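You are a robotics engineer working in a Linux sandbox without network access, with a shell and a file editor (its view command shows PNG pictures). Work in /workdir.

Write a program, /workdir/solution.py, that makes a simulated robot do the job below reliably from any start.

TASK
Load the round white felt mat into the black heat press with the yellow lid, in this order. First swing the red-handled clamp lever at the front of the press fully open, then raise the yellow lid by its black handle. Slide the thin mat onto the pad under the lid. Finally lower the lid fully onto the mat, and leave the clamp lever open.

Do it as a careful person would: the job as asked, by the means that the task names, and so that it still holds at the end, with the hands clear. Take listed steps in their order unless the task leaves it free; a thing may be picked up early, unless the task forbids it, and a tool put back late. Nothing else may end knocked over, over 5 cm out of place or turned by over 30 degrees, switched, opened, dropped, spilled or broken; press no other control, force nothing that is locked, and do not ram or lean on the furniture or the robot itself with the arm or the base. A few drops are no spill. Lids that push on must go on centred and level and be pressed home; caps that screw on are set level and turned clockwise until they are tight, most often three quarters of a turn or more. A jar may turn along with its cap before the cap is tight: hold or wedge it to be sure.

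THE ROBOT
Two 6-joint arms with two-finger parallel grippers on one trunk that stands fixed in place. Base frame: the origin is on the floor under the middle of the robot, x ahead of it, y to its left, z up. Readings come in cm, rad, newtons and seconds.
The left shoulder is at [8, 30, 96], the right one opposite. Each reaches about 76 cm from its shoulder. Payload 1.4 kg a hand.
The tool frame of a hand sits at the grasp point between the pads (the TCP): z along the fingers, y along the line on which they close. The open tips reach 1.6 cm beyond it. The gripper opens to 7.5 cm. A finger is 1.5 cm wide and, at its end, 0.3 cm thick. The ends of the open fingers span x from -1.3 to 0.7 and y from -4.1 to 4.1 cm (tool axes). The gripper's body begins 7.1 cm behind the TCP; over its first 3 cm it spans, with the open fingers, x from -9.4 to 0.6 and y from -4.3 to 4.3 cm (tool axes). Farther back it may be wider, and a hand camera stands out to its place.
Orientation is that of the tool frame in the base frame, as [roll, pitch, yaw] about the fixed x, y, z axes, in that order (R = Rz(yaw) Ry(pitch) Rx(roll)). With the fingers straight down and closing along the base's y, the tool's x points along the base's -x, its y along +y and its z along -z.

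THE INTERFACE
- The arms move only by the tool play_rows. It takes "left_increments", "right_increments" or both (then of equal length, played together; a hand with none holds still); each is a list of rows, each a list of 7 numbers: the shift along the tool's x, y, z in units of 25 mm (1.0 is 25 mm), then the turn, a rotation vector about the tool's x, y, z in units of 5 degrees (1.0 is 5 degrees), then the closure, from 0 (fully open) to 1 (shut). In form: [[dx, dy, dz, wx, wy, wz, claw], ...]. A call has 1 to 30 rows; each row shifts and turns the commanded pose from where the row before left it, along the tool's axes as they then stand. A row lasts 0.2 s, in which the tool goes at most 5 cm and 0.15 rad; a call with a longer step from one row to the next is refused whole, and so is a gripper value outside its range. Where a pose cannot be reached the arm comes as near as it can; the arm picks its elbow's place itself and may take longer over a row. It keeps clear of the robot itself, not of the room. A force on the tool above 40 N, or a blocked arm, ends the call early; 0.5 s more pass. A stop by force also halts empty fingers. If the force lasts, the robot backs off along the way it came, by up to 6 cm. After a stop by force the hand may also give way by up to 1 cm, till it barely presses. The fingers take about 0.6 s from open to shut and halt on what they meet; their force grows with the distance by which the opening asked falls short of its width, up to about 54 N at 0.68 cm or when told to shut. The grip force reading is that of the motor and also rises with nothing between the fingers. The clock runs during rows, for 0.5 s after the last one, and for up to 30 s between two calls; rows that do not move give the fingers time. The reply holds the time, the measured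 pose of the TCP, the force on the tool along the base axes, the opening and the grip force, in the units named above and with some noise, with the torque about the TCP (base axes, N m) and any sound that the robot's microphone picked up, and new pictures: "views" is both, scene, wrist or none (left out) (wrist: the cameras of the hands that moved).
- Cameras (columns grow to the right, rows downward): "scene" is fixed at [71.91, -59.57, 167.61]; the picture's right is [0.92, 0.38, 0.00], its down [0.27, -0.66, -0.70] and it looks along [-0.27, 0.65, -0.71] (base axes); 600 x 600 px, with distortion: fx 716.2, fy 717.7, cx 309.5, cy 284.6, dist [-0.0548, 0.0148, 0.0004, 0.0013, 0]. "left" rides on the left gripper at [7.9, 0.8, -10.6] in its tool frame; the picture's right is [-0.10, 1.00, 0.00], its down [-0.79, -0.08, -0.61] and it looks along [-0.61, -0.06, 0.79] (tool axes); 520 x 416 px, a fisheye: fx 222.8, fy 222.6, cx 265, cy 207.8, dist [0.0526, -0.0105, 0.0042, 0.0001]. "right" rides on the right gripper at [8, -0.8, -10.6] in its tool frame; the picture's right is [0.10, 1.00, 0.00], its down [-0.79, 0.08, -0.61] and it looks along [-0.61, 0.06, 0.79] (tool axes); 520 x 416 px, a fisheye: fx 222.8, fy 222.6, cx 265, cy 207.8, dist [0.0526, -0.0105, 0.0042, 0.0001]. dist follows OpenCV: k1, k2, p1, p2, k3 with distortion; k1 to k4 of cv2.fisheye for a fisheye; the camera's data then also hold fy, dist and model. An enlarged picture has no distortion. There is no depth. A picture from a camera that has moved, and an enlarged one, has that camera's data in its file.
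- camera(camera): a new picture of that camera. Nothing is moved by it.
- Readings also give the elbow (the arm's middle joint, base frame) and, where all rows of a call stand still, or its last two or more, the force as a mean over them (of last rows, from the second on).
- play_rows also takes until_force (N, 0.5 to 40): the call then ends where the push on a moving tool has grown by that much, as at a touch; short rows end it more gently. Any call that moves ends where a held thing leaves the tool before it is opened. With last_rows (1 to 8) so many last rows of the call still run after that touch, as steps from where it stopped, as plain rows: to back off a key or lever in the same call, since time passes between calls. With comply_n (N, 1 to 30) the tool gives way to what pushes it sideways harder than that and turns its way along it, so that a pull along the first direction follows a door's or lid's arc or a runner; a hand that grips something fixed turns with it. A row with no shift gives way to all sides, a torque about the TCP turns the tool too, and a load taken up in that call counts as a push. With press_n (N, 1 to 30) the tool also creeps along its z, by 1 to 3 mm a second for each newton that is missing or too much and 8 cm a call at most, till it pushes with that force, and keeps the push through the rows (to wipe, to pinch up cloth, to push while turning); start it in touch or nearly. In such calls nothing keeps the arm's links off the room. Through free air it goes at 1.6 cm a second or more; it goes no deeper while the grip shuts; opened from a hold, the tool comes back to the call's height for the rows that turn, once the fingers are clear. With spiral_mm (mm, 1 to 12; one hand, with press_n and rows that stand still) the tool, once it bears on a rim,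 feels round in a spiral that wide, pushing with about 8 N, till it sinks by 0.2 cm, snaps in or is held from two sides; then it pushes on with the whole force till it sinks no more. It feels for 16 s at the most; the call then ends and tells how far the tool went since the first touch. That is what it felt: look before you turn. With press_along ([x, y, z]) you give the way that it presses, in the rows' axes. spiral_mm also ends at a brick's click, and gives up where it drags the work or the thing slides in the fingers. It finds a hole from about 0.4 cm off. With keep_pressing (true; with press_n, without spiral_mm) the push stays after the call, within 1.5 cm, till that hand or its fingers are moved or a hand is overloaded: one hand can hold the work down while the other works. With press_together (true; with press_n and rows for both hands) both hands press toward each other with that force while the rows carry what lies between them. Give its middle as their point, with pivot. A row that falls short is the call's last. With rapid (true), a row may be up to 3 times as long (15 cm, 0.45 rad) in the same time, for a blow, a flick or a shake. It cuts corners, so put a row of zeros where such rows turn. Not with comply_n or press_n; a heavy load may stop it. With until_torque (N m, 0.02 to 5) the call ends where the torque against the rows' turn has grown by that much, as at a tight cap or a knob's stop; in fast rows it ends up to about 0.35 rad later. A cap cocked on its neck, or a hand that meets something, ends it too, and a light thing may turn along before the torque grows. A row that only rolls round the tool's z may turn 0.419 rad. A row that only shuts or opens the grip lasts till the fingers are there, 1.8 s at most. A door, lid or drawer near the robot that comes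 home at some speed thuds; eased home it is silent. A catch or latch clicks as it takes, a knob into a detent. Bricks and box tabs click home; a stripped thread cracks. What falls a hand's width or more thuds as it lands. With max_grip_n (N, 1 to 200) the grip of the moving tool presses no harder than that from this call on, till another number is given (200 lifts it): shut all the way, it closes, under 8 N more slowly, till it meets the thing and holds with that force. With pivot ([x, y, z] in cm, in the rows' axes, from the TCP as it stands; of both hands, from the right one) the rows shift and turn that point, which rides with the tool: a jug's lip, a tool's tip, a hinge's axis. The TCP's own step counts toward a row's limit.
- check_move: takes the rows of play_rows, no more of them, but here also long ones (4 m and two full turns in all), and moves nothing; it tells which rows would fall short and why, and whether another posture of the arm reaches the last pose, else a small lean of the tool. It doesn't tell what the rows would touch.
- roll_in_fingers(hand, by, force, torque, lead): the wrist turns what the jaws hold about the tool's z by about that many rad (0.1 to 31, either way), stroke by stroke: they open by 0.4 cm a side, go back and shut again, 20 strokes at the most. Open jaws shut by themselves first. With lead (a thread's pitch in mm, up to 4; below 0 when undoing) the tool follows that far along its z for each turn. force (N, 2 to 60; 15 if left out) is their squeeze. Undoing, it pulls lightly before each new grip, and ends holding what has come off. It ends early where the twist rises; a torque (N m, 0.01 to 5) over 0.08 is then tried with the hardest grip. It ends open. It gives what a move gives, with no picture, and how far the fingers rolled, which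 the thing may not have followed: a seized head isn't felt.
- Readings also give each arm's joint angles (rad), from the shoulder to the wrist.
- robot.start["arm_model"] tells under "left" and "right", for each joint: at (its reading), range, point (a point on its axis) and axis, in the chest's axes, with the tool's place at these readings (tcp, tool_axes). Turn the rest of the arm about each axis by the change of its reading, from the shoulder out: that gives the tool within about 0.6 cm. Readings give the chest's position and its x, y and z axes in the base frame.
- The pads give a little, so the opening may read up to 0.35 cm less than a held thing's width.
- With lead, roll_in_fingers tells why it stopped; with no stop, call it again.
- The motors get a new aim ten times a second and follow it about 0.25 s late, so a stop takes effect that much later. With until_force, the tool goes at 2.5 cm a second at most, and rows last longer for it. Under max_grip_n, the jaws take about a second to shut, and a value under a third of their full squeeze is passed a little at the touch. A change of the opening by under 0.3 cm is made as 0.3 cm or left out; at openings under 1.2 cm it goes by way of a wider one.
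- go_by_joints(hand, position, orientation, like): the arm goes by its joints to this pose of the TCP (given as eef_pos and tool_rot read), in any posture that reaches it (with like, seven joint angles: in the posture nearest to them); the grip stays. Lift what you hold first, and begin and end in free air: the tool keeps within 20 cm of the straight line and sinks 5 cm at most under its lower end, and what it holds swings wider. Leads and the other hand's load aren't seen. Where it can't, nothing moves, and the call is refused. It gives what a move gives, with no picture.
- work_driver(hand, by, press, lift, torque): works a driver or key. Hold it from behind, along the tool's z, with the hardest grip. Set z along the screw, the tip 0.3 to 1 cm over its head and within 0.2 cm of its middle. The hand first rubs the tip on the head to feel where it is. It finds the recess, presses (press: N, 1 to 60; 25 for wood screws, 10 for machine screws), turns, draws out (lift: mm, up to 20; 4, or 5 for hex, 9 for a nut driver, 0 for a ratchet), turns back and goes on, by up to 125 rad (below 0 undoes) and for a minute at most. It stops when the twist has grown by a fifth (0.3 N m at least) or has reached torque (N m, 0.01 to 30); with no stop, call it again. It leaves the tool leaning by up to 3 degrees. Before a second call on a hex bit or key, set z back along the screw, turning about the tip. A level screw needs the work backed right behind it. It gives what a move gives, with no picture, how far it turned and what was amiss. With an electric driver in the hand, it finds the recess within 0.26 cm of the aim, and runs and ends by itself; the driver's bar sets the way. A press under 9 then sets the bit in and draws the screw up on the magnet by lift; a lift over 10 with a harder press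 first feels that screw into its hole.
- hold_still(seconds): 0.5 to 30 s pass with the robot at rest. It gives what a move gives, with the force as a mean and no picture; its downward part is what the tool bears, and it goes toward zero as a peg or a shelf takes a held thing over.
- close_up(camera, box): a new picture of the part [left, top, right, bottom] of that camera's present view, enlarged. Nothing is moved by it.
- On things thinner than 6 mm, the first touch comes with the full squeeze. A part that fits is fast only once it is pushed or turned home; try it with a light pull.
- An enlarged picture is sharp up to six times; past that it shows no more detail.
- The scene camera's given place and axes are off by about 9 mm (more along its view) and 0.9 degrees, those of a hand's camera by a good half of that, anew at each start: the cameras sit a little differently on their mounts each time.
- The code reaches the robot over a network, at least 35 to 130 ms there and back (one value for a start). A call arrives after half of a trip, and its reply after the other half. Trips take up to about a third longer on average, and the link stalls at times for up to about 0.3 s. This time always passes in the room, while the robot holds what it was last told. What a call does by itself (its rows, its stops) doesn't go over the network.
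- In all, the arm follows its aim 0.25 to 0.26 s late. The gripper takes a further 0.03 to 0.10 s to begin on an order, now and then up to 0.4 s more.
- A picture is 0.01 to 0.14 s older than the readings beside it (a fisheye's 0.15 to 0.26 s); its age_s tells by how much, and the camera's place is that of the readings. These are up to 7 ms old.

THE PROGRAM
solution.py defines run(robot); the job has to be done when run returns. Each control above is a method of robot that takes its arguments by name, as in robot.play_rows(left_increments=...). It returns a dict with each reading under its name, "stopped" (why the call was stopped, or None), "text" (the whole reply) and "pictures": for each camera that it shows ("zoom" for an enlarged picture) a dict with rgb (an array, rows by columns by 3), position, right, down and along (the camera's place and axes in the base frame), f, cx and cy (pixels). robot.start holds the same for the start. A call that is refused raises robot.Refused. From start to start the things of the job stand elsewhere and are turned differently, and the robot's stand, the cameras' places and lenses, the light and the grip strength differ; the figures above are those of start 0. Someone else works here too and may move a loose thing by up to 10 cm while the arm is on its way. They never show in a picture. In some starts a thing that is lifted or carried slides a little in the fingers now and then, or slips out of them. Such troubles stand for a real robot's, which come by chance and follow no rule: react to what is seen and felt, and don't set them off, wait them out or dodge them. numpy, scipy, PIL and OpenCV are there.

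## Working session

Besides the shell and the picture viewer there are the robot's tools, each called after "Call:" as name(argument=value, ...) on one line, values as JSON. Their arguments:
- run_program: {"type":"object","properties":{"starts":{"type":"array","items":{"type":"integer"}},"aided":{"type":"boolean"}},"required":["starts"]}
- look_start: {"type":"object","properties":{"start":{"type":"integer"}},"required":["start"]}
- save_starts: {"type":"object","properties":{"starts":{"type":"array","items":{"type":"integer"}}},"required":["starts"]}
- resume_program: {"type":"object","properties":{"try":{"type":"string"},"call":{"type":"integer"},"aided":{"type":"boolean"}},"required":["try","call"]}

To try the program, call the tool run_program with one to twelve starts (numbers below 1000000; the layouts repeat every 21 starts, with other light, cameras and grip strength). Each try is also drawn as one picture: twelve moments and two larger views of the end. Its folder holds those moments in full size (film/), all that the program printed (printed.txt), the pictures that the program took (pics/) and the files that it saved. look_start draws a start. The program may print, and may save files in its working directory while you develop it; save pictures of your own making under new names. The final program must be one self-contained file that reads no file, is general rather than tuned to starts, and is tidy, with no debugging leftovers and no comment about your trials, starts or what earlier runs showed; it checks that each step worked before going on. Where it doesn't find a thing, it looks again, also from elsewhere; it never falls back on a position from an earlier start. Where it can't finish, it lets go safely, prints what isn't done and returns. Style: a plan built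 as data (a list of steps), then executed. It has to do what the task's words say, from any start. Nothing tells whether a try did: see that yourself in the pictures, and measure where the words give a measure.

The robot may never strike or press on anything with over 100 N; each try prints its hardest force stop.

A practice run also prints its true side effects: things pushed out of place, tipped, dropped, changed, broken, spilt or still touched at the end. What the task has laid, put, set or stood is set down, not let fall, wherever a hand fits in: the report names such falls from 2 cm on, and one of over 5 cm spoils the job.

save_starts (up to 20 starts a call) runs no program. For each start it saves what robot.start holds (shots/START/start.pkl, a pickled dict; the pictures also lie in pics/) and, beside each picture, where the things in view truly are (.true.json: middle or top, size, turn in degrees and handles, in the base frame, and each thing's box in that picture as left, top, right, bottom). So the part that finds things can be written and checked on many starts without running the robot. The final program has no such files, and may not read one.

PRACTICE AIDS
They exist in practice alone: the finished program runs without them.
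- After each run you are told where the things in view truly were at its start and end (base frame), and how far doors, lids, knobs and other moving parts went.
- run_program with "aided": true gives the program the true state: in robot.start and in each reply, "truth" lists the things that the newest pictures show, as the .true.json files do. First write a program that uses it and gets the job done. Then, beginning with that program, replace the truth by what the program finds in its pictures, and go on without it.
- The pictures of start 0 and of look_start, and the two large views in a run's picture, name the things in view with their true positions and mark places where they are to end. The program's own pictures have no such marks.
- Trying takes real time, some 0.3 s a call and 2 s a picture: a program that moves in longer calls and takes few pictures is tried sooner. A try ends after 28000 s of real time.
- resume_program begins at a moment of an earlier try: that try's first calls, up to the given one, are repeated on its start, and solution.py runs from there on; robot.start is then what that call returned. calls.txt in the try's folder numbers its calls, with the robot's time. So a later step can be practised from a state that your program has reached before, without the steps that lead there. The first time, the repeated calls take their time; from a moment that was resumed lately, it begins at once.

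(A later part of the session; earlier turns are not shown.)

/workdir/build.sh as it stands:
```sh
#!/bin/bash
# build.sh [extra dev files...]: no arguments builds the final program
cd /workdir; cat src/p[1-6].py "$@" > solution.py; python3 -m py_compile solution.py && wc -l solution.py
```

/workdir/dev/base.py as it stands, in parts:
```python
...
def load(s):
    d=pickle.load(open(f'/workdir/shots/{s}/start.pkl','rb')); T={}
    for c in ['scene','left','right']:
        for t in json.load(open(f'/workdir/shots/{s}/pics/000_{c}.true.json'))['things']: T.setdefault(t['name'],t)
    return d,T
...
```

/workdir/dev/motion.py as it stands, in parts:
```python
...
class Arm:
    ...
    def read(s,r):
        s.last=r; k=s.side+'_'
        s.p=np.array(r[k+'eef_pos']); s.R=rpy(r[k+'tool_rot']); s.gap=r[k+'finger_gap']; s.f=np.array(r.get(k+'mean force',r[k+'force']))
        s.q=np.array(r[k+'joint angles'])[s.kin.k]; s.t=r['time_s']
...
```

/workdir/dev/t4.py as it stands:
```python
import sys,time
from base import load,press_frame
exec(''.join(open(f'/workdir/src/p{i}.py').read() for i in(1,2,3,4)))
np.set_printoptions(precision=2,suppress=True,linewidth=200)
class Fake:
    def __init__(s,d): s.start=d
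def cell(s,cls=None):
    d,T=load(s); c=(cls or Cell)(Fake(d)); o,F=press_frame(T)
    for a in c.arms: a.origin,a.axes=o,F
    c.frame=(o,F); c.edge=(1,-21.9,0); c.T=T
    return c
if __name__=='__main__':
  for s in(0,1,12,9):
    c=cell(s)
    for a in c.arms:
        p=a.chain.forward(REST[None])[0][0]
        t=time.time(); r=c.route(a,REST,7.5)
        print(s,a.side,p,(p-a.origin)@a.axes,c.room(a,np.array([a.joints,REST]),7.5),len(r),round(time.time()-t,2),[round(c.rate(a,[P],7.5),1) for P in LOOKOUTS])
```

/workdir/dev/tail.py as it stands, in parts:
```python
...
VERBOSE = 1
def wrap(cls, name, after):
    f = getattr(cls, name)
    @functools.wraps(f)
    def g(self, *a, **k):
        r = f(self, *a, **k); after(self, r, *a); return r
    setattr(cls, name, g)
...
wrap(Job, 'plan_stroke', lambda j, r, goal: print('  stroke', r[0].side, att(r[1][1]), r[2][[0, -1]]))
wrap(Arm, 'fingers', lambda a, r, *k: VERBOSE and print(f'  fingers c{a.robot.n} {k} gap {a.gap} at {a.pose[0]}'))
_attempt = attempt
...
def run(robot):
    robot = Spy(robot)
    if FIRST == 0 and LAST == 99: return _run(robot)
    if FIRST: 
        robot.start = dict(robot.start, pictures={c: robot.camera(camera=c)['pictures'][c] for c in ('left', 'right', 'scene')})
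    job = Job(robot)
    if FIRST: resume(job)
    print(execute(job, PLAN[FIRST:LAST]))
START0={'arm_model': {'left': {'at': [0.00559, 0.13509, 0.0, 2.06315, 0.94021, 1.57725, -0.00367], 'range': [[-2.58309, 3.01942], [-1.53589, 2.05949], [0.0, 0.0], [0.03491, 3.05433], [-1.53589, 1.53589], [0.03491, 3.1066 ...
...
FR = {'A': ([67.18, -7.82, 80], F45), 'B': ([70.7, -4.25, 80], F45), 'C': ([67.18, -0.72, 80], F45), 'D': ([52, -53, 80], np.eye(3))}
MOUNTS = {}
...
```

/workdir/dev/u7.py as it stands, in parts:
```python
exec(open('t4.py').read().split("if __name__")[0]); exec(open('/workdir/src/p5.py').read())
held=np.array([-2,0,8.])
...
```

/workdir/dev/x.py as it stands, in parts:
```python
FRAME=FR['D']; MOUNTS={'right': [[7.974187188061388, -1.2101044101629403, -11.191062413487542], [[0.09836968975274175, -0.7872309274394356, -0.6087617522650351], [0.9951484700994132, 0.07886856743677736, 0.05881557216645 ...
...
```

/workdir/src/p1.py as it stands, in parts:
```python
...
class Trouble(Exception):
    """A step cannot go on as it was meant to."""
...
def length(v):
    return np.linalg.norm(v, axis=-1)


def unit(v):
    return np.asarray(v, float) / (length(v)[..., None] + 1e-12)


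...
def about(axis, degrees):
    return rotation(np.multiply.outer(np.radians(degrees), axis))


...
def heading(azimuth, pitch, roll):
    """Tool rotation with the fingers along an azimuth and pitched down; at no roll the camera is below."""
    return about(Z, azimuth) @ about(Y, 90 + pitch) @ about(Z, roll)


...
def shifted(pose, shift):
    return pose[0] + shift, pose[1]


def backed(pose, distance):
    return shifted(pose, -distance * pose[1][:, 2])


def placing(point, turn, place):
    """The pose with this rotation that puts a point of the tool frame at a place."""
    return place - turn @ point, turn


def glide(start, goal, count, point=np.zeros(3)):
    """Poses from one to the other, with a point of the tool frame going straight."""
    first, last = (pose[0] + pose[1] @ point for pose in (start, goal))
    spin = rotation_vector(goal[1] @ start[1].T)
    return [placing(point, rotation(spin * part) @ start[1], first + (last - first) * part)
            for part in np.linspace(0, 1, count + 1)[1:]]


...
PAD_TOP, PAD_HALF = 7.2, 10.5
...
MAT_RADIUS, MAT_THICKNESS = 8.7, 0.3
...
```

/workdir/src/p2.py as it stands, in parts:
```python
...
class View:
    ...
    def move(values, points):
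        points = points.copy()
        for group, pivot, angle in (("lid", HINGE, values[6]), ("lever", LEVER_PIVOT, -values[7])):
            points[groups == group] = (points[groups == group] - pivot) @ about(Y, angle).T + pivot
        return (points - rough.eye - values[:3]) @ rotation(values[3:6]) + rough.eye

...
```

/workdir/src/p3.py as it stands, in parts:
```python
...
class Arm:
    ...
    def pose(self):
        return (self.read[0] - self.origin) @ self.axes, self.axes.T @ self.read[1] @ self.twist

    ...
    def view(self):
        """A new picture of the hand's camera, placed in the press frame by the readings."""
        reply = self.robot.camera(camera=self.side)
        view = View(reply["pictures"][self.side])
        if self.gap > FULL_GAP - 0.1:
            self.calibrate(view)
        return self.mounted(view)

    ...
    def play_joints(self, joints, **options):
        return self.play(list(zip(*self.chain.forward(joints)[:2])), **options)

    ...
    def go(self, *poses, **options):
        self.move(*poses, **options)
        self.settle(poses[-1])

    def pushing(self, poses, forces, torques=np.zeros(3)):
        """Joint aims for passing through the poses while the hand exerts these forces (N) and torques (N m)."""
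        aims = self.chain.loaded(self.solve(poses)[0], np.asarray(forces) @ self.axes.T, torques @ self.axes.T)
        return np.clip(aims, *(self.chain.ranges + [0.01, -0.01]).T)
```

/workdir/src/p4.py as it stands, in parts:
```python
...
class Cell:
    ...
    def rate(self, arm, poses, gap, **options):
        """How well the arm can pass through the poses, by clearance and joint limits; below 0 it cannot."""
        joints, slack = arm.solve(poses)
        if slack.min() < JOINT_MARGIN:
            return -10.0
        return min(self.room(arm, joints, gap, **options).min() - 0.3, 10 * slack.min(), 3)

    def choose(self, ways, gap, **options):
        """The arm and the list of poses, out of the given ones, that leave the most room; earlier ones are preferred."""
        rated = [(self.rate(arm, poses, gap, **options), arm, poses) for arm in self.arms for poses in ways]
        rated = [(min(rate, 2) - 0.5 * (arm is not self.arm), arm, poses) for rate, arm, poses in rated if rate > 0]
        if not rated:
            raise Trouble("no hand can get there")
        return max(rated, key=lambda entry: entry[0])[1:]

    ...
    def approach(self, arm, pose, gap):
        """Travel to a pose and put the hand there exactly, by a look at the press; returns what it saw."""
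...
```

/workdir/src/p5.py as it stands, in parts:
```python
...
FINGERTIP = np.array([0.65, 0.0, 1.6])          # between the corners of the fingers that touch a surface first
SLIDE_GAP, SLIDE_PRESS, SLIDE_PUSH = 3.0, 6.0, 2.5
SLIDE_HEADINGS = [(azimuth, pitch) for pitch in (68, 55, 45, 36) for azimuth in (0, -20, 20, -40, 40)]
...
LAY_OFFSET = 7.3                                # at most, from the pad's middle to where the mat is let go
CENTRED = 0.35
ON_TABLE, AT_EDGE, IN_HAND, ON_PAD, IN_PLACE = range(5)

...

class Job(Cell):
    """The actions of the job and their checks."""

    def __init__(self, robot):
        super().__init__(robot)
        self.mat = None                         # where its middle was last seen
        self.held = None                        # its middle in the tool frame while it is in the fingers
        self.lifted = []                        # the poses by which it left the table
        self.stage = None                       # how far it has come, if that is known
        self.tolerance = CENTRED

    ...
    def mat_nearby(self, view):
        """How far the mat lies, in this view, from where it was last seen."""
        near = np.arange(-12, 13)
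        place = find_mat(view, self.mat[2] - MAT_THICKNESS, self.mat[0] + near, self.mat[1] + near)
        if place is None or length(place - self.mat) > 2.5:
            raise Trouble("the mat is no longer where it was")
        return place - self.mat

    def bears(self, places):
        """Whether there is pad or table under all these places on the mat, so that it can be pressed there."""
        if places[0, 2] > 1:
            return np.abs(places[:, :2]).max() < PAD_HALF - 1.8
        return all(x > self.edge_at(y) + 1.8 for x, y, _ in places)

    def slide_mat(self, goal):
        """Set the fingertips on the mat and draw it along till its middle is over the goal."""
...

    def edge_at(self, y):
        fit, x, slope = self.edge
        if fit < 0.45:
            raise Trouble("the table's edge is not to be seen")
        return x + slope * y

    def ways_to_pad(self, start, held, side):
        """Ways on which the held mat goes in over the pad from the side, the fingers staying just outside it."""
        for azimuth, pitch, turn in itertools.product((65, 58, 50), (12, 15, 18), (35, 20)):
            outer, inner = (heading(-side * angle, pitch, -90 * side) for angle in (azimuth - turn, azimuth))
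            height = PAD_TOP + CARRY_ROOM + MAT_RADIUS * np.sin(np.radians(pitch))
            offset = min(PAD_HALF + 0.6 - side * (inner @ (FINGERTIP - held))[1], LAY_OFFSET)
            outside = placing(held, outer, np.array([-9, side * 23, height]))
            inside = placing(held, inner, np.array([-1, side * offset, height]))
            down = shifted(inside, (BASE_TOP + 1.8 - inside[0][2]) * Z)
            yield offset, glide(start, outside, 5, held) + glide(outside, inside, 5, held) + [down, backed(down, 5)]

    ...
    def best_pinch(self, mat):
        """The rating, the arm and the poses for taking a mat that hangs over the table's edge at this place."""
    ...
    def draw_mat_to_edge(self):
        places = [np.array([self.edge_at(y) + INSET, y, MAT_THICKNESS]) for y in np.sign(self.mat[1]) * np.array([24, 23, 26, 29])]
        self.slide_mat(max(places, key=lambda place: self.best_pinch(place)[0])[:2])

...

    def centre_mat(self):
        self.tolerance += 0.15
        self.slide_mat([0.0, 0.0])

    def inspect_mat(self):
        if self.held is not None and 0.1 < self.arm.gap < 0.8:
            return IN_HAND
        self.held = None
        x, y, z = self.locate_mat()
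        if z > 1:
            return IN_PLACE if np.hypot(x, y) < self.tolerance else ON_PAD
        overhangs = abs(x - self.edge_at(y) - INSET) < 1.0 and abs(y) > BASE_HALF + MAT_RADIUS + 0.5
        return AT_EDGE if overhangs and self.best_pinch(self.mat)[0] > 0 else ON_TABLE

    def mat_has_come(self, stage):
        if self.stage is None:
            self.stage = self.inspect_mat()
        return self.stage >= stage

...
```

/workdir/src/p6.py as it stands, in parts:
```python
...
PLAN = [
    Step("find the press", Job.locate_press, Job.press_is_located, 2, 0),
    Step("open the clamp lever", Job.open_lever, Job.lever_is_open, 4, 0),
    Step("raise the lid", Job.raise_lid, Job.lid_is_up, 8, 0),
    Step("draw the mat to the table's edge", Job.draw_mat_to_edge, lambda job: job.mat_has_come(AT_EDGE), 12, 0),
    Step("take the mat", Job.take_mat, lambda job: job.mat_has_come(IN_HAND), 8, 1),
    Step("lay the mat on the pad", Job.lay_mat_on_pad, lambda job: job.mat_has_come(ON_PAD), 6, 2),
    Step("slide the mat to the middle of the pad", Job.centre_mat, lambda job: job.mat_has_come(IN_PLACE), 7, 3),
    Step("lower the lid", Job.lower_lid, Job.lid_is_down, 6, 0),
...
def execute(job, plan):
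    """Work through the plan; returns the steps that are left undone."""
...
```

View /workdir/runs/027_start9/film.png

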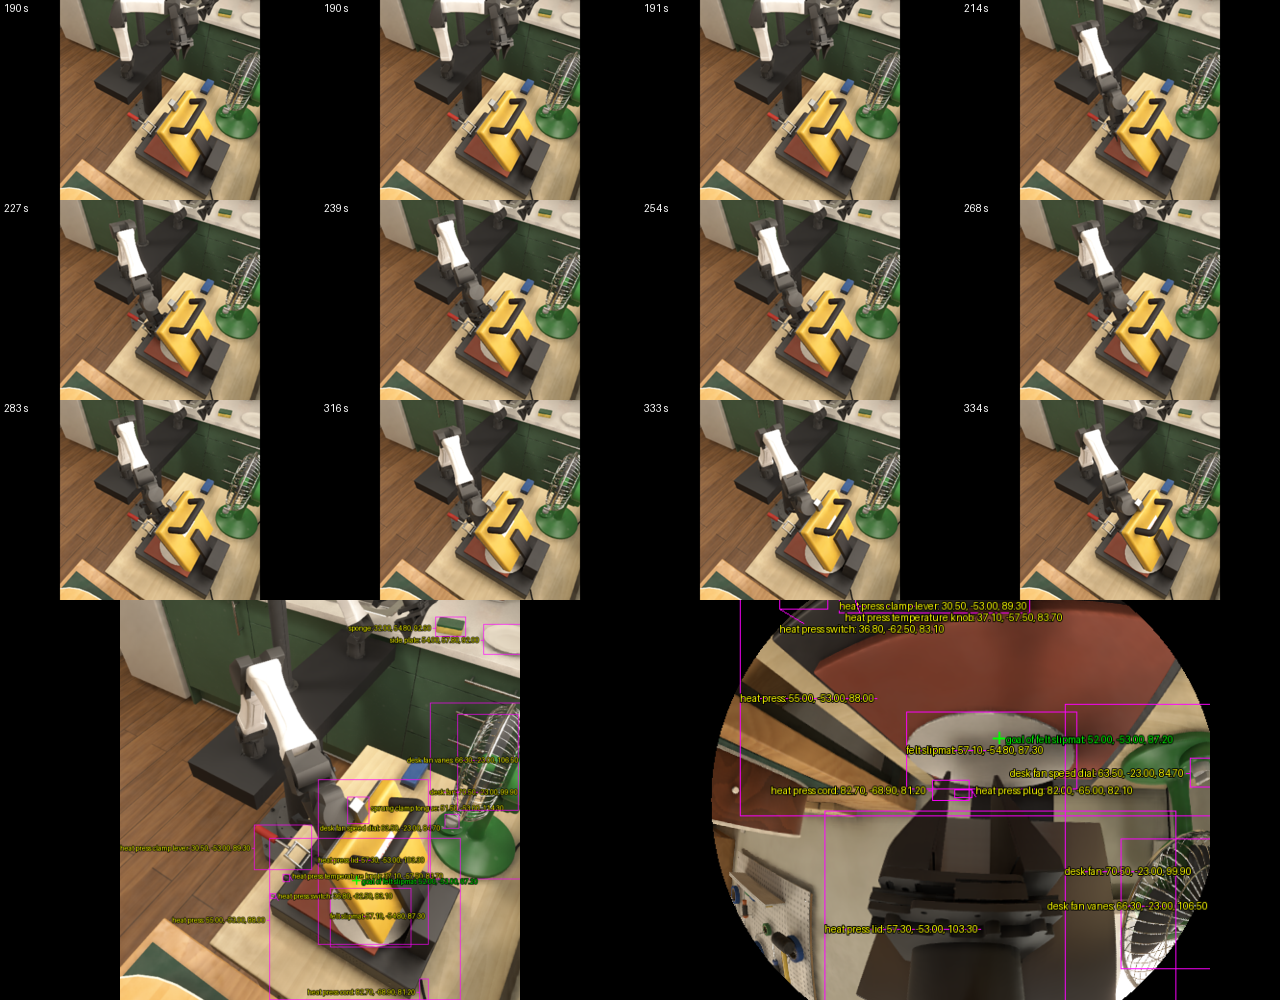

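```bash
cd /workdir; python3 - <<'EOF'
p='src/p5.py'; s=open(p).read()
a=s.index('SLIDE_GAP, SLIDE_PRESS'); b=s.index('INSET =')
s=s[:a]+'''DRAW_GAP, DRAW_PRESS = 3.0, 6.0                 # for drawing the mat over the table, in cm and N
DRAW_HEADINGS = [(azimuth, pitch) for pitch in (68, 55, 45) for azimuth in (0, -20, 20, -40, 40)]
DRAW_SPOTS = np.array([[0, 0, 0], [-2, 0, 0], [-4, 0, 0], [-4, 3, 0], [-4, -3, 0]])
'''+s[b:]
s=s.replace('''CENTRED = 0.35
''','''NUDGE_PRESS = 2.5                               # N of the fingertips on the pad
NUDGE_HEADINGS = [(azimuth, pitch) for pitch in (36, 44) for azimuth in range(-70, 71, 10)]
NUDGE_RUN_UP = 1.0
CENTRED = 0.4
''')
s=s.replace('''

class Job(Cell):''','''

def beyond_pad(places):
    return np.abs(places[..., :2]).max(-1) - PAD_HALF


def nudges(mat, widest):
    """Pushes on the rim of a mat on the pad: its shift, and whether the fingertips stand on the pad or beside it."""
    for way in about(Z, np.arange(-widest, widest + 1, 4)) @ X:
        shifts = np.outer(np.arange(-mat @ way, 0.2, -0.1), way)
        on_pad = beyond_pad(mat - (MAT_RADIUS + NUDGE_RUN_UP) * way) < -0.4
        if not on_pad:
            shifts = shifts[beyond_pad(mat + shifts - MAT_RADIUS * way) > 0.1]
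        if len(shifts):
            yield shifts[0], on_pad


def least_miss(mat):
    """How near to the pad's middle the mat comes with one more push at most, which counts a little too."""
    return min([length(mat)] + [length(mat + shift) + 0.2 for shift, on_pad in nudges(mat, 64) if on_pad])


class Job(Cell):''')
a=s.index('    def bears('); b=s.index('    def edge_at')
s=s[:a]+'''    def wipe(self, arm, first, last, press):
        """Press the fingertips down, take them from one pose to the other and lift them."""
        def fingertip():
            return (arm.pose[0] + arm.pose[1] @ FINGERTIP) * [1, 1, 0]

        def push(poses, force):
            if not arm.play_joints(arm.pushing(poses, force), step=0.7):
                raise Trouble("the fingertips do not slide")

        down, way = -press * Z, unit(last[0] - first[0])
        end, lead = last[0] + last[1] @ FINGERTIP, np.zeros(3)
        push([first], down)
        push(glide(first, last, 6), down + 0.4 * press * way)
        for _ in range(5):
            miss = end * [1, 1, 0] - fingertip()
            if not 0.15 < miss @ way < 4:
                break
            lead = lead + 0.8 * miss
            push([shifted(last, lead)], down + 0.4 * press * way)
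        here = placing(FINGERTIP, last[1], fingertip() + end[2] * Z - 0.2 * way)
        push([here, here, shifted(here, 1.5 * Z)], np.outer([1, 0, 0], down))

    def draw_mat(self, goal):
        """Set the fingertips on the mat and draw it over the table till its middle is at the goal."""
        ways = []
        for spot, (azimuth, pitch) in itertools.product(DRAW_SPOTS, DRAW_HEADINGS):
            places = np.array([self.mat, goal]) + spot
            if all(x > self.edge_at(y) + 1.5 for x, y, _ in places):
                first, last = (placing(FINGERTIP, heading(azimuth, pitch, 0), place) for place in places)
                ways.append([backed(first, 7), first, last, backed(shifted(last, 1.5 * Z), 5)])
        arm, (over, first, last, clear) = self.choose(ways, DRAW_GAP, touch=["table"])
        first = shifted(first, self.mat_nearby(self.approach(arm, over, DRAW_GAP)))
        arm.go(shifted(first, 1.0 * Z))
        self.mat_nearby(arm.view())
        self.wipe(arm, first, last, DRAW_PRESS)
        arm.move(clear)

'''+s[b:]
s=s.replace("self.slide_mat(max(places, key=lambda place: self.best_pinch(place)[0])[:2])","self.draw_mat(max(places, key=lambda place: self.best_pinch(place)[0]))")
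s=s.replace("np.array([-1, side * offset, height])","np.array([-2, side * offset, height])")
a=s.index('    def centre_mat'); b=s.index('    def inspect_mat')
s=s[:a]+'''    def plan_nudge(self):
        """The arm and the poses for the best push on the mat's rim, and whether the fingertips stand on the pad."""
        mat = self.mat * [1, 1, 0]
        corner = 2 * np.array([-1, np.sign(mat[1]), 0])      # from here the pad's corner leaves room for the fingertips

        def cost(nudge):
            shift, on_pad = nudge
            return least_miss(mat + shift) + (0 if on_pad else 0.1 + 0.2 * length(mat + shift - corner))

        for shift, on_pad in sorted(nudges(mat, 124), key=cost):
            way, height, ways = unit(shift), PAD_TOP if on_pad else PAD_TOP - 0.55, []
            for azimuth, pitch in NUDGE_HEADINGS:
                hand = heading(azimuth, pitch, 0)
                overhang = np.tan(np.radians(pitch)) * (unit(hand[:, 2] * [1, 1, 0]) @ way)
                if 0 < overhang < 0.75:
                    touch = mat - MAT_RADIUS * way + height * Z
                    ahead = 0.2 + overhang * (PAD_TOP + MAT_THICKNESS - height)
                    first = placing(FINGERTIP, hand, touch - (NUDGE_RUN_UP + (not on_pad)) * way)
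                    last = placing(FINGERTIP, hand, touch + shift - ahead * way)
                    ways.append([shifted(backed(first, 5), 3 * Z), first, last, shifted(backed(last, 5), 3 * Z - way)])
            with contextlib.suppress(Trouble):
                return (*self.choose(ways, 0, touch=["pad", "base"]), on_pad)
        raise Trouble("no hand can get at the mat's rim")

    def centre_mat(self):
        arm, (over, first, last, clear), on_pad = self.plan_nudge()
        self.tolerance += 0.15 * on_pad
        self.mat_nearby(self.approach(arm, over, 0))
        if on_pad:
            arm.go(shifted(first, 0.8 * Z))
            self.wipe(arm, first, last, NUDGE_PRESS)
        else:
            arm.go(first)
            arm.go(*glide(first, last, 3), step=0.7)
            arm.move(shifted(last, unit(first[0] - last[0])), step=0.7)
        arm.move(clear)

'''+s[b:]
open(p,'w').write(s)
EOF
cd dev; cat > u8.py <<'EOF'
exec(open('t4.py').read().split("if __name__")[0]); exec(open('/workdir/src/p5.py').read())
def att(R):
    z = R[:, 2]; return '(%d,%d)' % (round(np.degrees(np.arctan2(z[1], z[0]))), round(np.degrees(-np.arcsin(z[2]))))
for s in (0,1,12,9):
    c=cell(s,Job); c.lid=54; c.lever=65
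    for m in ([-2,6.6],[.5,7.9],[1.5,6],[-3.5,5.5],[-2.2,.2],[0,1.5],[1.5,0],[0,-1.2]):
        c.mat=np.array(m+[7.5]); out=[]; t=time.time()
        for i in range(5):
            if length(c.mat[:2])<.4: break
            try: arm,P,on=c.plan_nudge()
            except Trouble as e: out.append('X'); break
            tips=[p[0]+p[1]@FINGERTIP for p in P]; way=unit(tips[2]-tips[1]); sh=[x for x,o in nudges(c.mat*[1,1,0],124) if unit(x)@way>.9999][0]
            c.mat=c.mat+sh; out.append(f"{arm.side[0]}{att(P[1][1])}{'P' if on else 'o'} r{c.rate(arm,P,0,touch=['pad','base']):.1f}->{c.mat[:2].round(1)}")
        print(s,m,' '.join(out),round(time.time()-t,1))
EOF
python3 u8.py
```

```text
0 [-2, 6.6] r(-70,36)o r2.5->[-1.8  1.9] r(-70,36)P r3.0->[-0.1 -0. ] 0.1
0 [0.5, 7.9] r(-40,36)o r1.3->[-2.   2.8] r(-70,36)o r2.6->[-2.  2.] r(-70,36)P r3.0->[0. 0.] 0.1
0 [1.5, 6] r(-50,36)o r0.3->[0.1 2.5] r(-70,36)P r3.0->[1.3 1.2] r(-60,36)P r2.4->[1.5 0.8] r(-50,36)P r2.3->[1.6 0.5] r(-30,36)P r1.7->[1.7 0.3] 0.4
0 [-3.5, 5.5] r(-70,36)o r3.0->[-2.5  2.3] r(-70,36)P r3.0->[-0. -0.] 0.1
0 [-2.2, 0.2] r(-70,36)P r3.0->[-0.7 -0.9] r(0,36)P r2.9->[ 0. -0.] 0.1
0 [0, 1.5] r(-70,36)P r2.5->[0.6 0.4] r(-20,36)P r0.1->[ 0.6 -0.1] X 0.3
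0 [1.5, 0] X 0.2
0 [0, -1.2] r(0,36)P r1.4->[ 0.5 -0.2] X 0.1
1 [-2, 6.6] r(-50,36)o r3.0->[-1.8  1.9] r(-70,36)P r3.0->[-0.1 -0. ] 0.1
1 [0.5, 7.9] l(-40,36)o r1.3->[-2.   2.8] r(-50,36)o r3.0->[-2.  2.] r(-70,36)P r3.0->[0. 0.] 0.1
1 [1.5, 6] l(-60,36)o r0.5->[0.1 2.5] r(-60,36)P r3.0->[1.3 1.2] r(-50,36)P r3.0->[1.5 0.8] r(-50,36)P r2.3->[1.6 0.5] r(-30,36)P r1.7->[1.7 0.3] 0.3
1 [-3.5, 5.5] r(-60,36)o r3.0->[-2.5  2.3] r(-70,36)P r3.0->[-0. -0.] 0.1
1 [-2.2, 0.2] r(-70,36)P r3.0->[-0.7 -0.9] r(-10,36)P r1.2->[ 0. -0.] 0.1
1 [0, 1.5] r(-60,36)P r3.0->[0.6 0.4] r(-20,36)P r0.1->[ 0.6 -0.1] X 0.2
1 [1.5, 0] X 0.1
1 [0, -1.2] r(-10,36)P r0.8->[ 0.6 -0.5] X 0.2
12 [-2, 6.6] r(-50,36)o r3.0->[-1.8  1.9] r(-70,36)P r2.8->[-0.1 -0. ] 0.1
12 [0.5, 7.9] l(-40,36)o r1.3->[-2.   2.8] r(-50,36)o r3.0->[-2.  2.] r(-70,36)P r3.0->[0. 0.] 0.1
12 [1.5, 6] l(-60,36)o r0.5->[0.1 2.5] r(-60,36)P r3.0->[1.3 1.2] r(-50,36)P r3.0->[1.5 0.8] r(-50,36)P r2.3->[1.6 0.5] r(-30,36)P r1.7->[1.7 0.3] 0.4
12 [-3.5, 5.5] r(-60,36)o r3.0->[-2.5  2.3] r(-70,36)P r3.0->[-0. -0.] 0.1
12 [-2.2, 0.2] r(-70,36)P r3.0->[-0.7 -0.9] r(0,36)P r2.9->[ 0. -0.] 0.1
12 [0, 1.5] r(-60,36)P r3.0->[0.6 0.4] r(-20,36)P r0.2->[ 0.6 -0.1] X 0.3
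12 [1.5, 0] X 0.2
12 [0, -1.2] r(-10,36)P r1.3->[ 0.5 -0.2] X 0.1
9 [-2, 6.6] r(-70,36)o r3.0->[-1.8  1.9] r(-70,36)P r3.0->[-0.1 -0. ] 0.1
9 [0.5, 7.9] r(-40,36)o r1.3->[-2.   2.8] r(-70,36)o r3.0->[-2.  2.] r(-70,36)P r3.0->[0. 0.] 0.1
9 [1.5, 6] r(-60,36)o r0.4->[0.1 2.5] r(-70,36)P r3.0->[1.3 1.2] r(-60,36)P r2.4->[1.5 0.8] r(-50,36)P r2.3->[1.6 0.5] r(-30,36)P r1.7->[1.7 0.3] 0.4
9 [-3.5, 5.5] r(-70,36)o r3.0->[-2.5  2.3] r(-70,36)P r3.0->[-0. -0.] 0.1
9 [-2.2, 0.2] r(-70,36)P r3.0->[-0.7 -0.9] r(0,36)P r2.9->[ 0. -0.] 0.1
9 [0, 1.5] r(-70,36)P r2.5->[0.6 0.4] r(-20,36)P r0.1->[ 0.6 -0.1] X 0.2
9 [1.5, 0] X 0.2
9 [0, -1.2] r(20,36)P r2.2->[ 0.5 -0.2] r(20,36)P r0.3->[0.4 0.1] X 0.2
```

```bash
cd /workdir; python3 - <<'EOF'
p='src/p5.py'; s=open(p).read()
s=s.replace('''            return least_miss(mat + shift) + (0 if on_pad else 0.1 + 0.2 * length(mat + shift - corner))
''','''            return max(least_miss(mat + shift), 0.4), not on_pad, length(mat + shift - (0 if on_pad else corner))
''')
s=s.replace('''        arm, (over, first, last, clear), on_pad = self.plan_nudge()
        self.tolerance += 0.15 * on_pad
''','''        self.tolerance += CENTRED
        arm, (over, first, last, clear), on_pad = self.plan_nudge()
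''').replace("CENTRED = 0.4\n","CENTRED = 0.18                                  # the miss that is accepted, and what each push adds to it\n")
open(p,'w').write(s)
p='src/p6.py'; s=open(p).read()
s=s.replace("mat_has_come(IN_PLACE), 7, 3)","mat_has_come(IN_PLACE), 9, 3)")
open(p,'w').write(s)
p='dev/tail.py'; s=open(p).read()
s=s.replace("print(execute(job, PLAN[FIRST:LAST]))","print(execute(job, [st if FIRST <= i else st._replace(check=lambda j: True) for i, st in enumerate(PLAN[:LAST])]))")
s=s.replace("wrap(Arm, 'fingers'","""tipof = lambda p: (p[0] + p[1] @ FINGERTIP).round(1)
wrap(Job, 'plan_nudge', lambda j, r: print('  nudge', r[0].side, att(r[1][1][1]), tipof(r[1][1]), tipof(r[1][2]), 'pad' if r[2] else 'outside'))
wrap(Job, 'wipe', lambda j, r, arm, first, last, press: VERBOSE and print('  wiped to', tipof(arm.pose), 'for', tipof(last)))
wrap(Arm, 'fingers'""")
open(p,'w').write(s)
import pickle
open('dev/x.py','w').write(f'''
FIRST,LAST=6,7; FRAME=FR['D']; MOUNTS={pickle.load(open('runs/025_start9/mounts.pkl','rb'))}
''')
EOF
(cd dev; python3 u8.py | tail -8); ./build.sh dev/tail.py dev/x.py
```

```text
9 [-2, 6.6] r(-70,36)o r3.0->[-2.2  2. ] r(-70,36)P r3.0->[-0.1 -0.1] 0.1
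9 [0.5, 7.9] r(-40,36)o r1.3->[-2.   2.8] r(-70,36)o r3.0->[-2.  2.] r(-70,36)P r3.0->[0. 0.] 0.1
9 [1.5, 6] r(-60,36)o r0.8->[0.3 2.4] r(-30,36)o r1.9->[0.3 2. ] r(-70,36)P r2.6->[1.1 0.8] r(-50,36)P r2.5->[1.2 0.4] r(-20,36)P r0.2->[ 1.2 -0.1] 0.4
9 [-3.5, 5.5] r(-70,36)o r3.0->[-2.5  2.3] r(-70,36)P r3.0->[-0. -0.] 0.1
9 [-2.2, 0.2] r(-70,36)P r3.0->[-0.7 -0.9] r(0,36)P r2.9->[ 0. -0.] 0.1
9 [0, 1.5] r(-70,36)P r2.5->[0.6 0.4] r(-20,36)P r0.1->[ 0.6 -0.1] X 0.3
9 [1.5, 0] X 0.2
9 [0, -1.2] r(20,36)P r2.2->[ 0.5 -0.2] r(20,36)P r0.3->[0.4 0.1] X 0.2
1348 solution.py
```

Call:
resume_program(try="025_start9", call=136, aided=true)

```text
start 9: the program ran to its end; ended at 226 s after 38 calls; force stops 0; side effects: none; picture: runs/028_start9/film.png
truly, at the start (base frame, cm): heat press clamp lever middle [37.6, -53.0, 95.8], turned to -0.0 degrees (shut 0.0, open 65.0); heat press lid middle [51.9, -53.0, 89.9], turned to -0.0 degrees (shut 0.0, open 65.0); felt slipmat middle [49.1, -27.2, 80.1], turned 89.0 degrees; heat press pad top [52.0, -53.0, 87.2], turned -90.0 degrees; heat press switch middle [36.8, -62.5, 83.1], turned to -18.0 degrees (shut -18.0, open 18.0); heat press temperature knob middle [37.0, -57.5, 83.7], turned to -0.0 degrees (shut -135.0, open 135.0); sprung clamp tongue middle [39.5, -53.0, 90.0], slid to 0.22 (shut 0.0, open 0.5); sponge middle [32.0, 54.8, 92.6]; side plate middle [54.0, 57.8, 92.0], turned 90.0 degrees; heat press middle [55.0, -53.0, 88.0], turned -90.0 degrees; board wiper middle [48.0, -10.0, 81.5], turned 90.0 degrees; top tea unit drawer middle [54.9, 67.5, 78.7], slid to 0.0 (shut 0.0, open 47.5); side plate middle [75.0, 57.8, 92.0], turned 90.0 degrees; slice of bread middle [75.1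, 57.8, 92.3]
truly, at the end (base frame, cm): heat press clamp lever middle [30.5, -53.0, 89.3], turned to 65.0 degrees (shut 0.0, open 65.0); heat press lid middle [56.2, -53.0, 102.3], turned to 54.8 degrees (shut 0.0, open 65.0); felt slipmat middle [52.0, -52.9, 87.3], turned 87.0 degrees; heat press pad top [52.0, -53.0, 87.2], turned -90.0 degrees; heat press middle [55.0, -53.0, 88.0], turned -90.0 degrees; heat press temperature knob middle [37.0, -57.5, 83.7], turned to 0.0 degrees (shut -135.0, open 135.0); sprung clamp tongue middle [49.3, -53.0, 112.7], slid to -0.0 (shut 0.0, open 0.5); heat press switch middle [36.8, -62.5, 83.1], turned to -18.0 degrees (shut -18.0, open 18.0); sponge middle [32.0, 54.8, 92.6]; desk fan speed dial middle [63.5, -23.0, 84.7], turned to 0.0 degrees (shut 0.0, open 120.0); desk fan vanes middle [66.3, -23.0, 106.5], turned to 0.0 degrees (shut 0.0, open 180.0); desk fan middle [70.5, -23.0, 99.9], turned -90.0 degrees; board wiper middle [48.0, -10.0, 81.5], turned 90.0 degrees; side plate middle [54.0, 57.8, 92.0], turned 90.0 degrees
truly, parts that move: heat press clamp lever turns from 0 (shut) to 65 (open) degrees: -0 at the start, -0 to 65 on the way, 65 at the end; heat press lid turns from 0 (shut) to 65 (open) degrees: -0 at the start, -0 to 55.1 on the way, 54.8 at the end; heat press switch turns from -18 (shut) to 18 (open) degrees: -18 at the start, -18 to -18 on the way, -18 at the end; heat press temperature knob turns from -135 (shut) to 135 (open) degrees: -0 at the start, -0 to -0 on the way, 0 at the end; sprung clamp tongue slides from 0 (shut) to 5 (open) mm: 2.2 at the start, -0 to 2.2 on the way, -0 at the end; top tea unit drawer slides from 0 (shut) to 475 (open) mm: 0 at the start, 0 to 0 on the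 way, 0 at the end; desk fan vanes turns from 0 (shut) to 180 (open) degrees: 0 at the start, 0 to 0 on the way, 0 at the end; desk fan speed dial turns from 0 (shut) to 120 (open) degrees: 0 at the start, 0 to 0 on the way, 0 at the end
  look c4 r [-17.9  32.8  24.3](-36,59) fit 0.67 0.48 0.75 lid 55.2 lever 64.9 org [ 52.5 -53.   80.3] tw [-1.2  0.4  4.6]
  survey c5 fit 0.74 0.78 0.66 lid 54.3 lever 65.0 [  1.71 -21.7    0.  ]
  look c6 r [-17.9  32.9  24.4](-36,58) fit 0.69 0.47 0.88 lid 55.2 lever 65.0 org [ 52.4 -53.1  80.2] tw [-1.3  0.3  5. ]
  mat [0.19 8.35 7.5 ] TRUE lever=65.0 lid=55.1 mat=[0.5 7.9 7.3] tilt=0
slide the mat to the middle of the pad
  nudge right (-40,36) [ 3.5 18.5  6.6] [ 1.1 11.   6.6] outside
  look c8 r [ 0.3 22.  15.2](-39,35) fit 0.77 0.83 0.00 lid 55.1 lever 65.0 org [ 51.9 -53.1  80. ] tw [-1.9  0.2  5.3]
  near [0.51 8.2  7.5 ] TRUE lever=65.0 lid=55.1 mat=[0.5 7.9 7.3] tilt=0
  -> c20 t=208.6 Fmax=9 lid=55.1 held=None
  look c21 r [-2.1 14.7 14. ](-40,36) fit 0.85 0.86 0.00 lid 54.7 lever 65.0 org [ 51.9 -52.8  80.1] tw [-1.5  0.1  5.5]
  mat [-1.24  1.93  7.5 ] TRUE lever=65.0 lid=54.9 mat=[-1.2  1.8  7.3] tilt=0
slide the mat to the middle of the pad
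  nudge right (-70,36) [-6.7 10.   7.2] [-5.1  7.6  7.2] pad
  look c23 r [-8.3 14.5 14.6](-71,37) fit 0.83 0.72 0.57 lid 54.7 lever 65.2 org [ 51.8 -52.8  80.3] tw [-1.1  1.6  5.6]
  near [-1.24  1.95  7.5 ] TRUE lever=65.0 lid=54.9 mat=[-1.2  1.8  7.3] tilt=0
  wiped to [-5.4  7.3  8.3] for [-5.1  7.6  7.2]
  -> c37 t=225.9 Fmax=5 lid=55.1 held=None
  look c38 r [-7.1 13.  14.5](-71,36) fit 0.77 0.81 0.57 lid 54.9 lever 65.1 org [ 51.8 -52.7  80.3] tw [-0.6  1.7  5.8]
  mat [-0.06  0.23  7.5 ] TRUE lever=65.0 lid=54.8 mat=[0.  0.1 7.3] tilt=0
[]
```

```bash
cd /workdir; ./build.sh dev/tail.py
```

```text
1346 solution.py
```

Call:
run_program(starts=[0,1], aided=true)

```text
start 0: the program ran to its end; ended at 296 s after 202 calls; force stops 0; side effects: none; picture: runs/029_start0/film.png
truly, at the start (base frame, cm): heat press clamp lever middle [57.0, -18.0, 95.8], turned to -0.0 degrees (shut 0.0, open 65.0); heat press lid middle [67.1, -7.8, 89.9], turned to -0.0 degrees (shut 0.0, open 65.0); felt slipmat middle [44.0, 5.7, 80.1], turned -127.0 degrees; heat press pad top [67.2, -7.8, 87.2], turned -45.0 degrees; board wiper middle [33.9, 19.8, 81.5], turned 135.0 degrees; heat press temperature knob middle [59.8, -21.5, 83.7], turned to -0.0 degrees (shut -135.0, open 135.0); sprung clamp tongue middle [58.3, -16.6, 90.0], slid to 0.22 (shut 0.0, open 0.5); heat press switch middle [63.2, -25.2, 83.1], turned to -18.0 degrees (shut -18.0, open 18.0); desk fan speed dial middle [54.1, 21.5, 84.7], turned to 0.0 degrees (shut 0.0, open 120.0); desk fan middle [59.0, 26.5, 99.9], turned -45.0 degrees; desk fan vanes middle [56.1, 23.6, 106.5], turned to 0.0 degrees (shut 0.0, open 180.0); fan cord middle [63.6, 42.1, 83.8]; fan plug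 middle [64.9, 46.5, 97.0], turned -45.0 degrees; heat press middle [69.3, -5.7, 88.0], turned -45.0 degrees
truly, at the end (base frame, cm): heat press clamp lever middle [52.0, -23.0, 89.3], turned to 65.0 degrees (shut 0.0, open 65.0); heat press lid middle [67.1, -7.8, 90.0], turned to 0.2 degrees (shut 0.0, open 65.0); felt slipmat middle [66.9, -8.0, 87.4], turned -156.0 degrees; heat press pad top [67.2, -7.8, 87.2], turned -45.0 degrees; board wiper middle [33.9, 19.8, 81.5], turned 135.0 degrees; desk fan vanes middle [56.1, 23.6, 106.5], turned to 0.0 degrees (shut 0.0, open 180.0); desk fan speed dial middle [54.1, 21.5, 84.7], turned to 0.0 degrees (shut 0.0, open 120.0); desk fan middle [59.0, 26.5, 99.9], turned -45.0 degrees; sprung clamp tongue middle [58.3, -16.6, 90.3], slid to -0.0 (shut 0.0, open 0.5); heat press temperature knob middle [59.8, -21.5, 83.7], turned to 0.0 degrees (shut -135.0, open 135.0); heat press switch middle [63.2, -25.2, 83.1], turned to -18.0 degrees (shut -18.0, open 18.0)
truly, parts that move: heat press clamp lever turns from 0 (shut) to 65 (open) degrees: -0 at the start, -0 to 65 on the way, 65 at the end; heat press lid turns from 0 (shut) to 65 (open) degrees: -0 at the start, -0 to 53.2 on the way, 0.2 at the end; heat press temperature knob turns from -135 (shut) to 135 (open) degrees: -0 at the start, -0 to -0 on the way, 0 at the end; sprung clamp tongue slides from 0 (shut) to 5 (open) mm: 2.2 at the start, -0 to 2.2 on the way, -0 at the end; heat press switch turns from -18 (shut) to 18 (open) degrees: -18 at the start, -18 to -18 on the way, -18 at the end; desk fan speed dial turns from 0 (shut) to 120 (open) degrees: 0 at the start, 0 to 0 on the way, 0 at the end; desk fan vanes turns from 0 (shut) to 180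 (open) degrees: 0 at the start, 0 to 0 on the way, 0 at the end
t to the middle of the pad
  nudge right (-70,36) [-2.6 17.4  6.6] [-2.4 11.4  6.6] outside
  look c153 r [-3.7 22.3 14.4](-69,32) fit 0.73 0.86 0.55 lid 53.5 lever 63.9 org [67.5 -8.5 79.9] tw [ 0.2 -2.5  0.4]
  near [-2.14  7.16  7.5 ] TRUE lever=65.0 lid=53.0 mat=[-2.2  6.9  7.3] tilt=0
  -> c166 t=237.0 Fmax=13 lid=53.3 held=None
  look c167 r [-4.1 16.9 13.3](-71,37) fit 0.75 0.68 0.47 lid 53.2 lever 64.0 org [67.3 -8.2 80. ] tw [ 0.7 -2.   0.8]
  mat [-2.29  2.1   7.5 ] TRUE lever=65.0 lid=52.9 mat=[-2.3  1.9  7.3] tilt=0
slide the mat to the middle of the pad
  nudge right (-70,36) [-9.3  8.8  7.2] [-6.6  6.3  7.2] pad
  look c169 r [-11.   13.9  14.7](-70,36) fit 0.76 0.67 0.57 lid 53.1 lever 64.0 org [67.4 -8.3 79.7] tw [ 0.6 -1.3  0.7]
  near [-2.36  2.06  7.5 ] TRUE lever=65.0 lid=52.9 mat=[-2.3  1.9  7.3] tilt=0
  wiped to [-7.4  6.3  7.8] for [-6.6  6.3  7.2]
  -> c179 t=252.3 Fmax=10 lid=53.3 held=None
  look c180 r [-8.9 11.3 14.4](-71,36) fit 0.70 0.65 0.38 lid 53.0 lever 64.0 org [67.4 -8.  79.8] tw [ 0.8 -1.3  0.8]
  mat [-0.33  0.14  7.5 ] TRUE lever=65.0 lid=52.7 mat=[-0.3  0.1  7.3] tilt=0
  survey c181 fit 0.75 0.77 0.47 lid 53.2 lever 64.3 [  0.83 -23.1    0.03]
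  check lid_is_down False lid=53.2 lever=63.8 TRUE lever=65.0 lid=52.7 mat=[-0.3  0.1  7.3] tilt=0
lower the lid
  stroke left (-68,0) [53.2  0. ]
  look c184 l [ 1.5 10.8 31.1](-74,19) fit 0.77 0.74 0.00 lid 52.9 lever 63.8 org [66.9 -7.8 80.9] tw [-1.2  1.   0.5]
  fingers c192 (0,) gap 2.07 at [ 2.12  5.9  30.19]
  fingers c196 (5.2,) gap 5.17 at [-7.58  5.64 14.26]
  -> c197 t=284.9 Fmax=17 lid=0.0 held=None
  survey c198 fit 0.75 0.74 0.47 lid 0.5 lever 64.8 [  0.83 -23.1    0.03]
  check lid_is_down True lid=0.5 lever=63.8 TRUE lever=65.0 lid=0.2 mat=[-0.3  0.1  7.4] tilt=0
  check arms_are_folded False lid=0.5 lever=63.8 TRUE lever=65.0 lid=0.2 mat=[-0.3  0.1  7.4] tilt=0
take the hands away
  -> c199 t=292.5 Fmax=1 lid=0.5 held=None
  check arms_are_folded False lid=0.5 lever=63.8 TRUE lever=65.0 lid=0.2 mat=[-0.3  0.1  7.4] tilt=0
take the hands away
  -> c200 t=293.7 Fmax=3 lid=0.5 held=None
  check arms_are_folded False lid=0.5 lever=63.8 TRUE lever=65.0 lid=0.2 mat=[-0.3  0.1  7.4] tilt=0
take the hands away
  -> c201 t=295.0 Fmax=5 lid=0.5 held=None
  check arms_are_folded False lid=0.5 lever=63.8 TRUE lever=65.0 lid=0.2 mat=[-0.3  0.1  7.4] tilt=0
  -> c201 t=295.0 Fmax=0 lid=0.5 held=None
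  -> c202 t=296.1 Fmax=3 lid=0.5 held=None
not done: take the hands away

start 1: the program ran to its end; ended at 375 s after 271 calls; force stops 2, the hardest at 40 N; side effects: none; picture: runs/029_start1/film.png
truly, at the start (base frame, cm): heat press clamp lever middle [60.5, -14.4, 95.8], turned to -0.0 degrees (shut 0.0, open 65.0); heat press lid middle [70.7, -4.3, 89.9], turned to -0.0 degrees (shut 0.0, open 65.0); felt slipmat middle [46.4, 4.7, 80.1], turned -46.0 degrees; heat press pad top [70.7, -4.2, 87.2], turned -45.0 degrees; board wiper middle [37.5, 23.3, 81.5], turned 135.0 degrees; heat press temperature knob middle [63.3, -18.0, 83.7], turned to -0.0 degrees (shut -135.0, open 135.0); desk fan speed dial middle [57.6, 25.1, 84.7], turned to 0.0 degrees (shut 0.0, open 120.0); sprung clamp tongue middle [61.9, -13.1, 90.0], slid to 0.22 (shut 0.0, open 0.5); heat press switch middle [66.7, -21.7, 83.1], turned to -18.0 degrees (shut -18.0, open 18.0); desk fan middle [62.6, 30.0, 99.9], turned -45.0 degrees; desk fan vanes middle [59.6, 27.1, 106.5], turned to 0.0 degrees (shut 0.0, open 180.0); fan cord middle [67.1, 45.6, 83.8]; fan plug middle [68.5, 50.1, 97.0], turned -45.0 degrees; heat press middle [72.8, -2.1, 88.0], turned -45.0 degrees
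truly, at the end (base frame, cm): heat press clamp lever middle [55.5, -19.4, 89.3], turned to 65.0 degrees (shut 0.0, open 65.0); heat press lid middle [70.7, -4.3, 90.0], turned to 0.2 degrees (shut 0.0, open 65.0); felt slipmat middle [71.6, -4.1, 87.4], turned -69.0 degrees; heat press pad top [70.7, -4.2, 87.2], turned -45.0 degrees; board wiper middle [37.5, 23.3, 81.5], turned 135.0 degrees; desk fan vanes middle [59.6, 27.1, 106.5], turned to 0.0 degrees (shut 0.0, open 180.0); desk fan speed dial middle [57.6, 25.1, 84.7], turned to 0.0 degrees (shut 0.0, open 120.0); desk fan middle [62.6, 30.0, 99.9], turned -45.0 degrees; sprung clamp tongue middle [61.8, -13.1, 90.4], slid to -0.0 (shut 0.0, open 0.5); heat press temperature knob middle [63.3, -18.0, 83.7], turned to 0.0 degrees (shut -135.0, open 135.0); heat press switch middle [66.7, -21.7, 83.1], turned to -18.0 degrees (shut -18.0, open 18.0)
truly, parts that move: heat press clamp lever turns from 0 (shut) to 65 (open) degrees: -0 at the start, -0 to 65 on the way, 65 at the end; heat press lid turns from 0 (shut) to 65 (open) degrees: -0 at the start, -0 to 53.5 on the way, 0.2 at the end; heat press temperature knob turns from -135 (shut) to 135 (open) degrees: -0 at the start, -0 to -0 on the way, 0 at the end; desk fan speed dial turns from 0 (shut) to 120 (open) degrees: 0 at the start, 0 to 0 on the way, 0 at the end; sprung clamp tongue slides from 0 (shut) to 5 (open) mm: 2.2 at the start, -0 to 2.2 on the way, -0 at the end; heat press switch turns from -18 (shut) to 18 (open) degrees: -18 at the start, -18 to -18 on the way, -18 at the end; desk fan vanes turns from 0 (shut) to 180 (open) degrees: 0 at the start, 0 to 0 on the way, 0 at the end
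middle of the pad
  nudge right (-60,36) [-8.6  9.7  7.2] [-6.   6.8  7.2] pad
  look c232 r [-10.6  13.8  14.2](-58,35) fit 0.79 0.63 0.74 lid 53.1 lever 64.6 org [71.5 -4.8 79.8] tw [-0.6 -0.9  0.1]
  near [-2.16  2.42  7.5 ] TRUE lever=65.0 lid=53.0 mat=[-2.   2.2  7.3] tilt=0
  wiped to [-5.6  5.8  8.7] for [-6.   6.8  7.2]
  -> c244 t=329.1 Fmax=11 lid=53.0 held=None
  look c245 r [-9.1 11.1 14.3](-59,35) fit 0.66 0.73 0.43 lid 52.9 lever 64.6 org [71.3 -4.5 79.9] tw [-0.3 -0.8  0.5]
  mat [ 0.61 -0.56  7.5 ] TRUE lever=65.0 lid=52.9 mat=[ 0.7 -0.6  7.3] tilt=0
slide the mat to the middle of the pad
trouble: no hand can get at the mat's rim
  fingers c247 (5.2,) gap 5.22 at [-8.8  10.57 14.56]
  check centre_mat False lid=53.0 lever=64.5 TRUE lever=65.0 lid=52.9 mat=[ 0.7 -0.6  7.3] tilt=0
  look c249 r [-8.8 10.7 13.8](-57,34) fit 0.75 0.75 0.43 lid 53.0 lever 64.6 org [71.4 -4.6 79.9] tw [-0.4 -0.9  0.4]
  mat [ 0.62 -0.51  7.5 ] TRUE lever=65.0 lid=52.9 mat=[ 0.7 -0.6  7.3] tilt=0
slide the mat to the middle of the pad
trouble: no hand can get at the mat's rim
  check centre_mat False lid=53.0 lever=64.5 TRUE lever=65.0 lid=52.9 mat=[ 0.7 -0.6  7.3] tilt=0
  look c252 r [-8.6 10.2 13.6](-56,32) fit 0.78 0.62 0.71 lid 53.1 lever 64.4 org [71.4 -4.5 79.8] tw [-0.1 -1.1  0.4]
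  mat [ 0.6  -0.53  7.5 ] TRUE lever=65.0 lid=52.9 mat=[ 0.7 -0.6  7.3] tilt=0
  survey c253 fit 0.78 0.72 0.44 lid 52.6 lever 64.4 [  1.84 -22.     0.  ]
  check lid_is_down False lid=52.6 lever=64.5 TRUE lever=65.0 lid=52.9 mat=[ 0.7 -0.6  7.3] tilt=0
lower the lid
  stroke left (-68,0) [52.63  0.  ]
  look c256 l [ 1.1 10.5 31.1](-75,19) fit 0.81 0.78 0.00 lid 52.7 lever 64.5 org [70.5 -4.1 80.9] tw [-2.1  0.8  1.7]
  fingers c264 (0,) gap 2.07 at [ 1.87  5.94 30.15]
   !! STOP call 266 stopped in row 11 (left hand): the arm was blocked; the commanded pose is now the measured one
  fingers c268 (5.2,) gap 5.14 at [-8.19  5.91 13.39]
  -> c269 t=367.8 Fmax=14 lid=0.1 held=None
  survey c270 fit 0.75 0.77 0.41 lid 0.3 lever 64.2 [  1.84 -22.     0.  ]
  check lid_is_down True lid=0.3 lever=64.5 TRUE lever=65.0 lid=0.2 mat=[ 0.7 -0.6  7.4] tilt=0
  check arms_are_folded False lid=0.3 lever=64.5 TRUE lever=65.0 lid=0.2 mat=[ 0.7 -0.6  7.4] tilt=0
take the hands away
  -> c271 t=374.9 Fmax=2 lid=0.3 held=None
  check arms_are_folded True lid=0.3 lever=64.5 TRUE lever=65.0 lid=0.2 mat=[ 0.7 -0.6  7.4] tilt=0
done: the mat lies on the pad, the lid is down and the clamp lever is open
```

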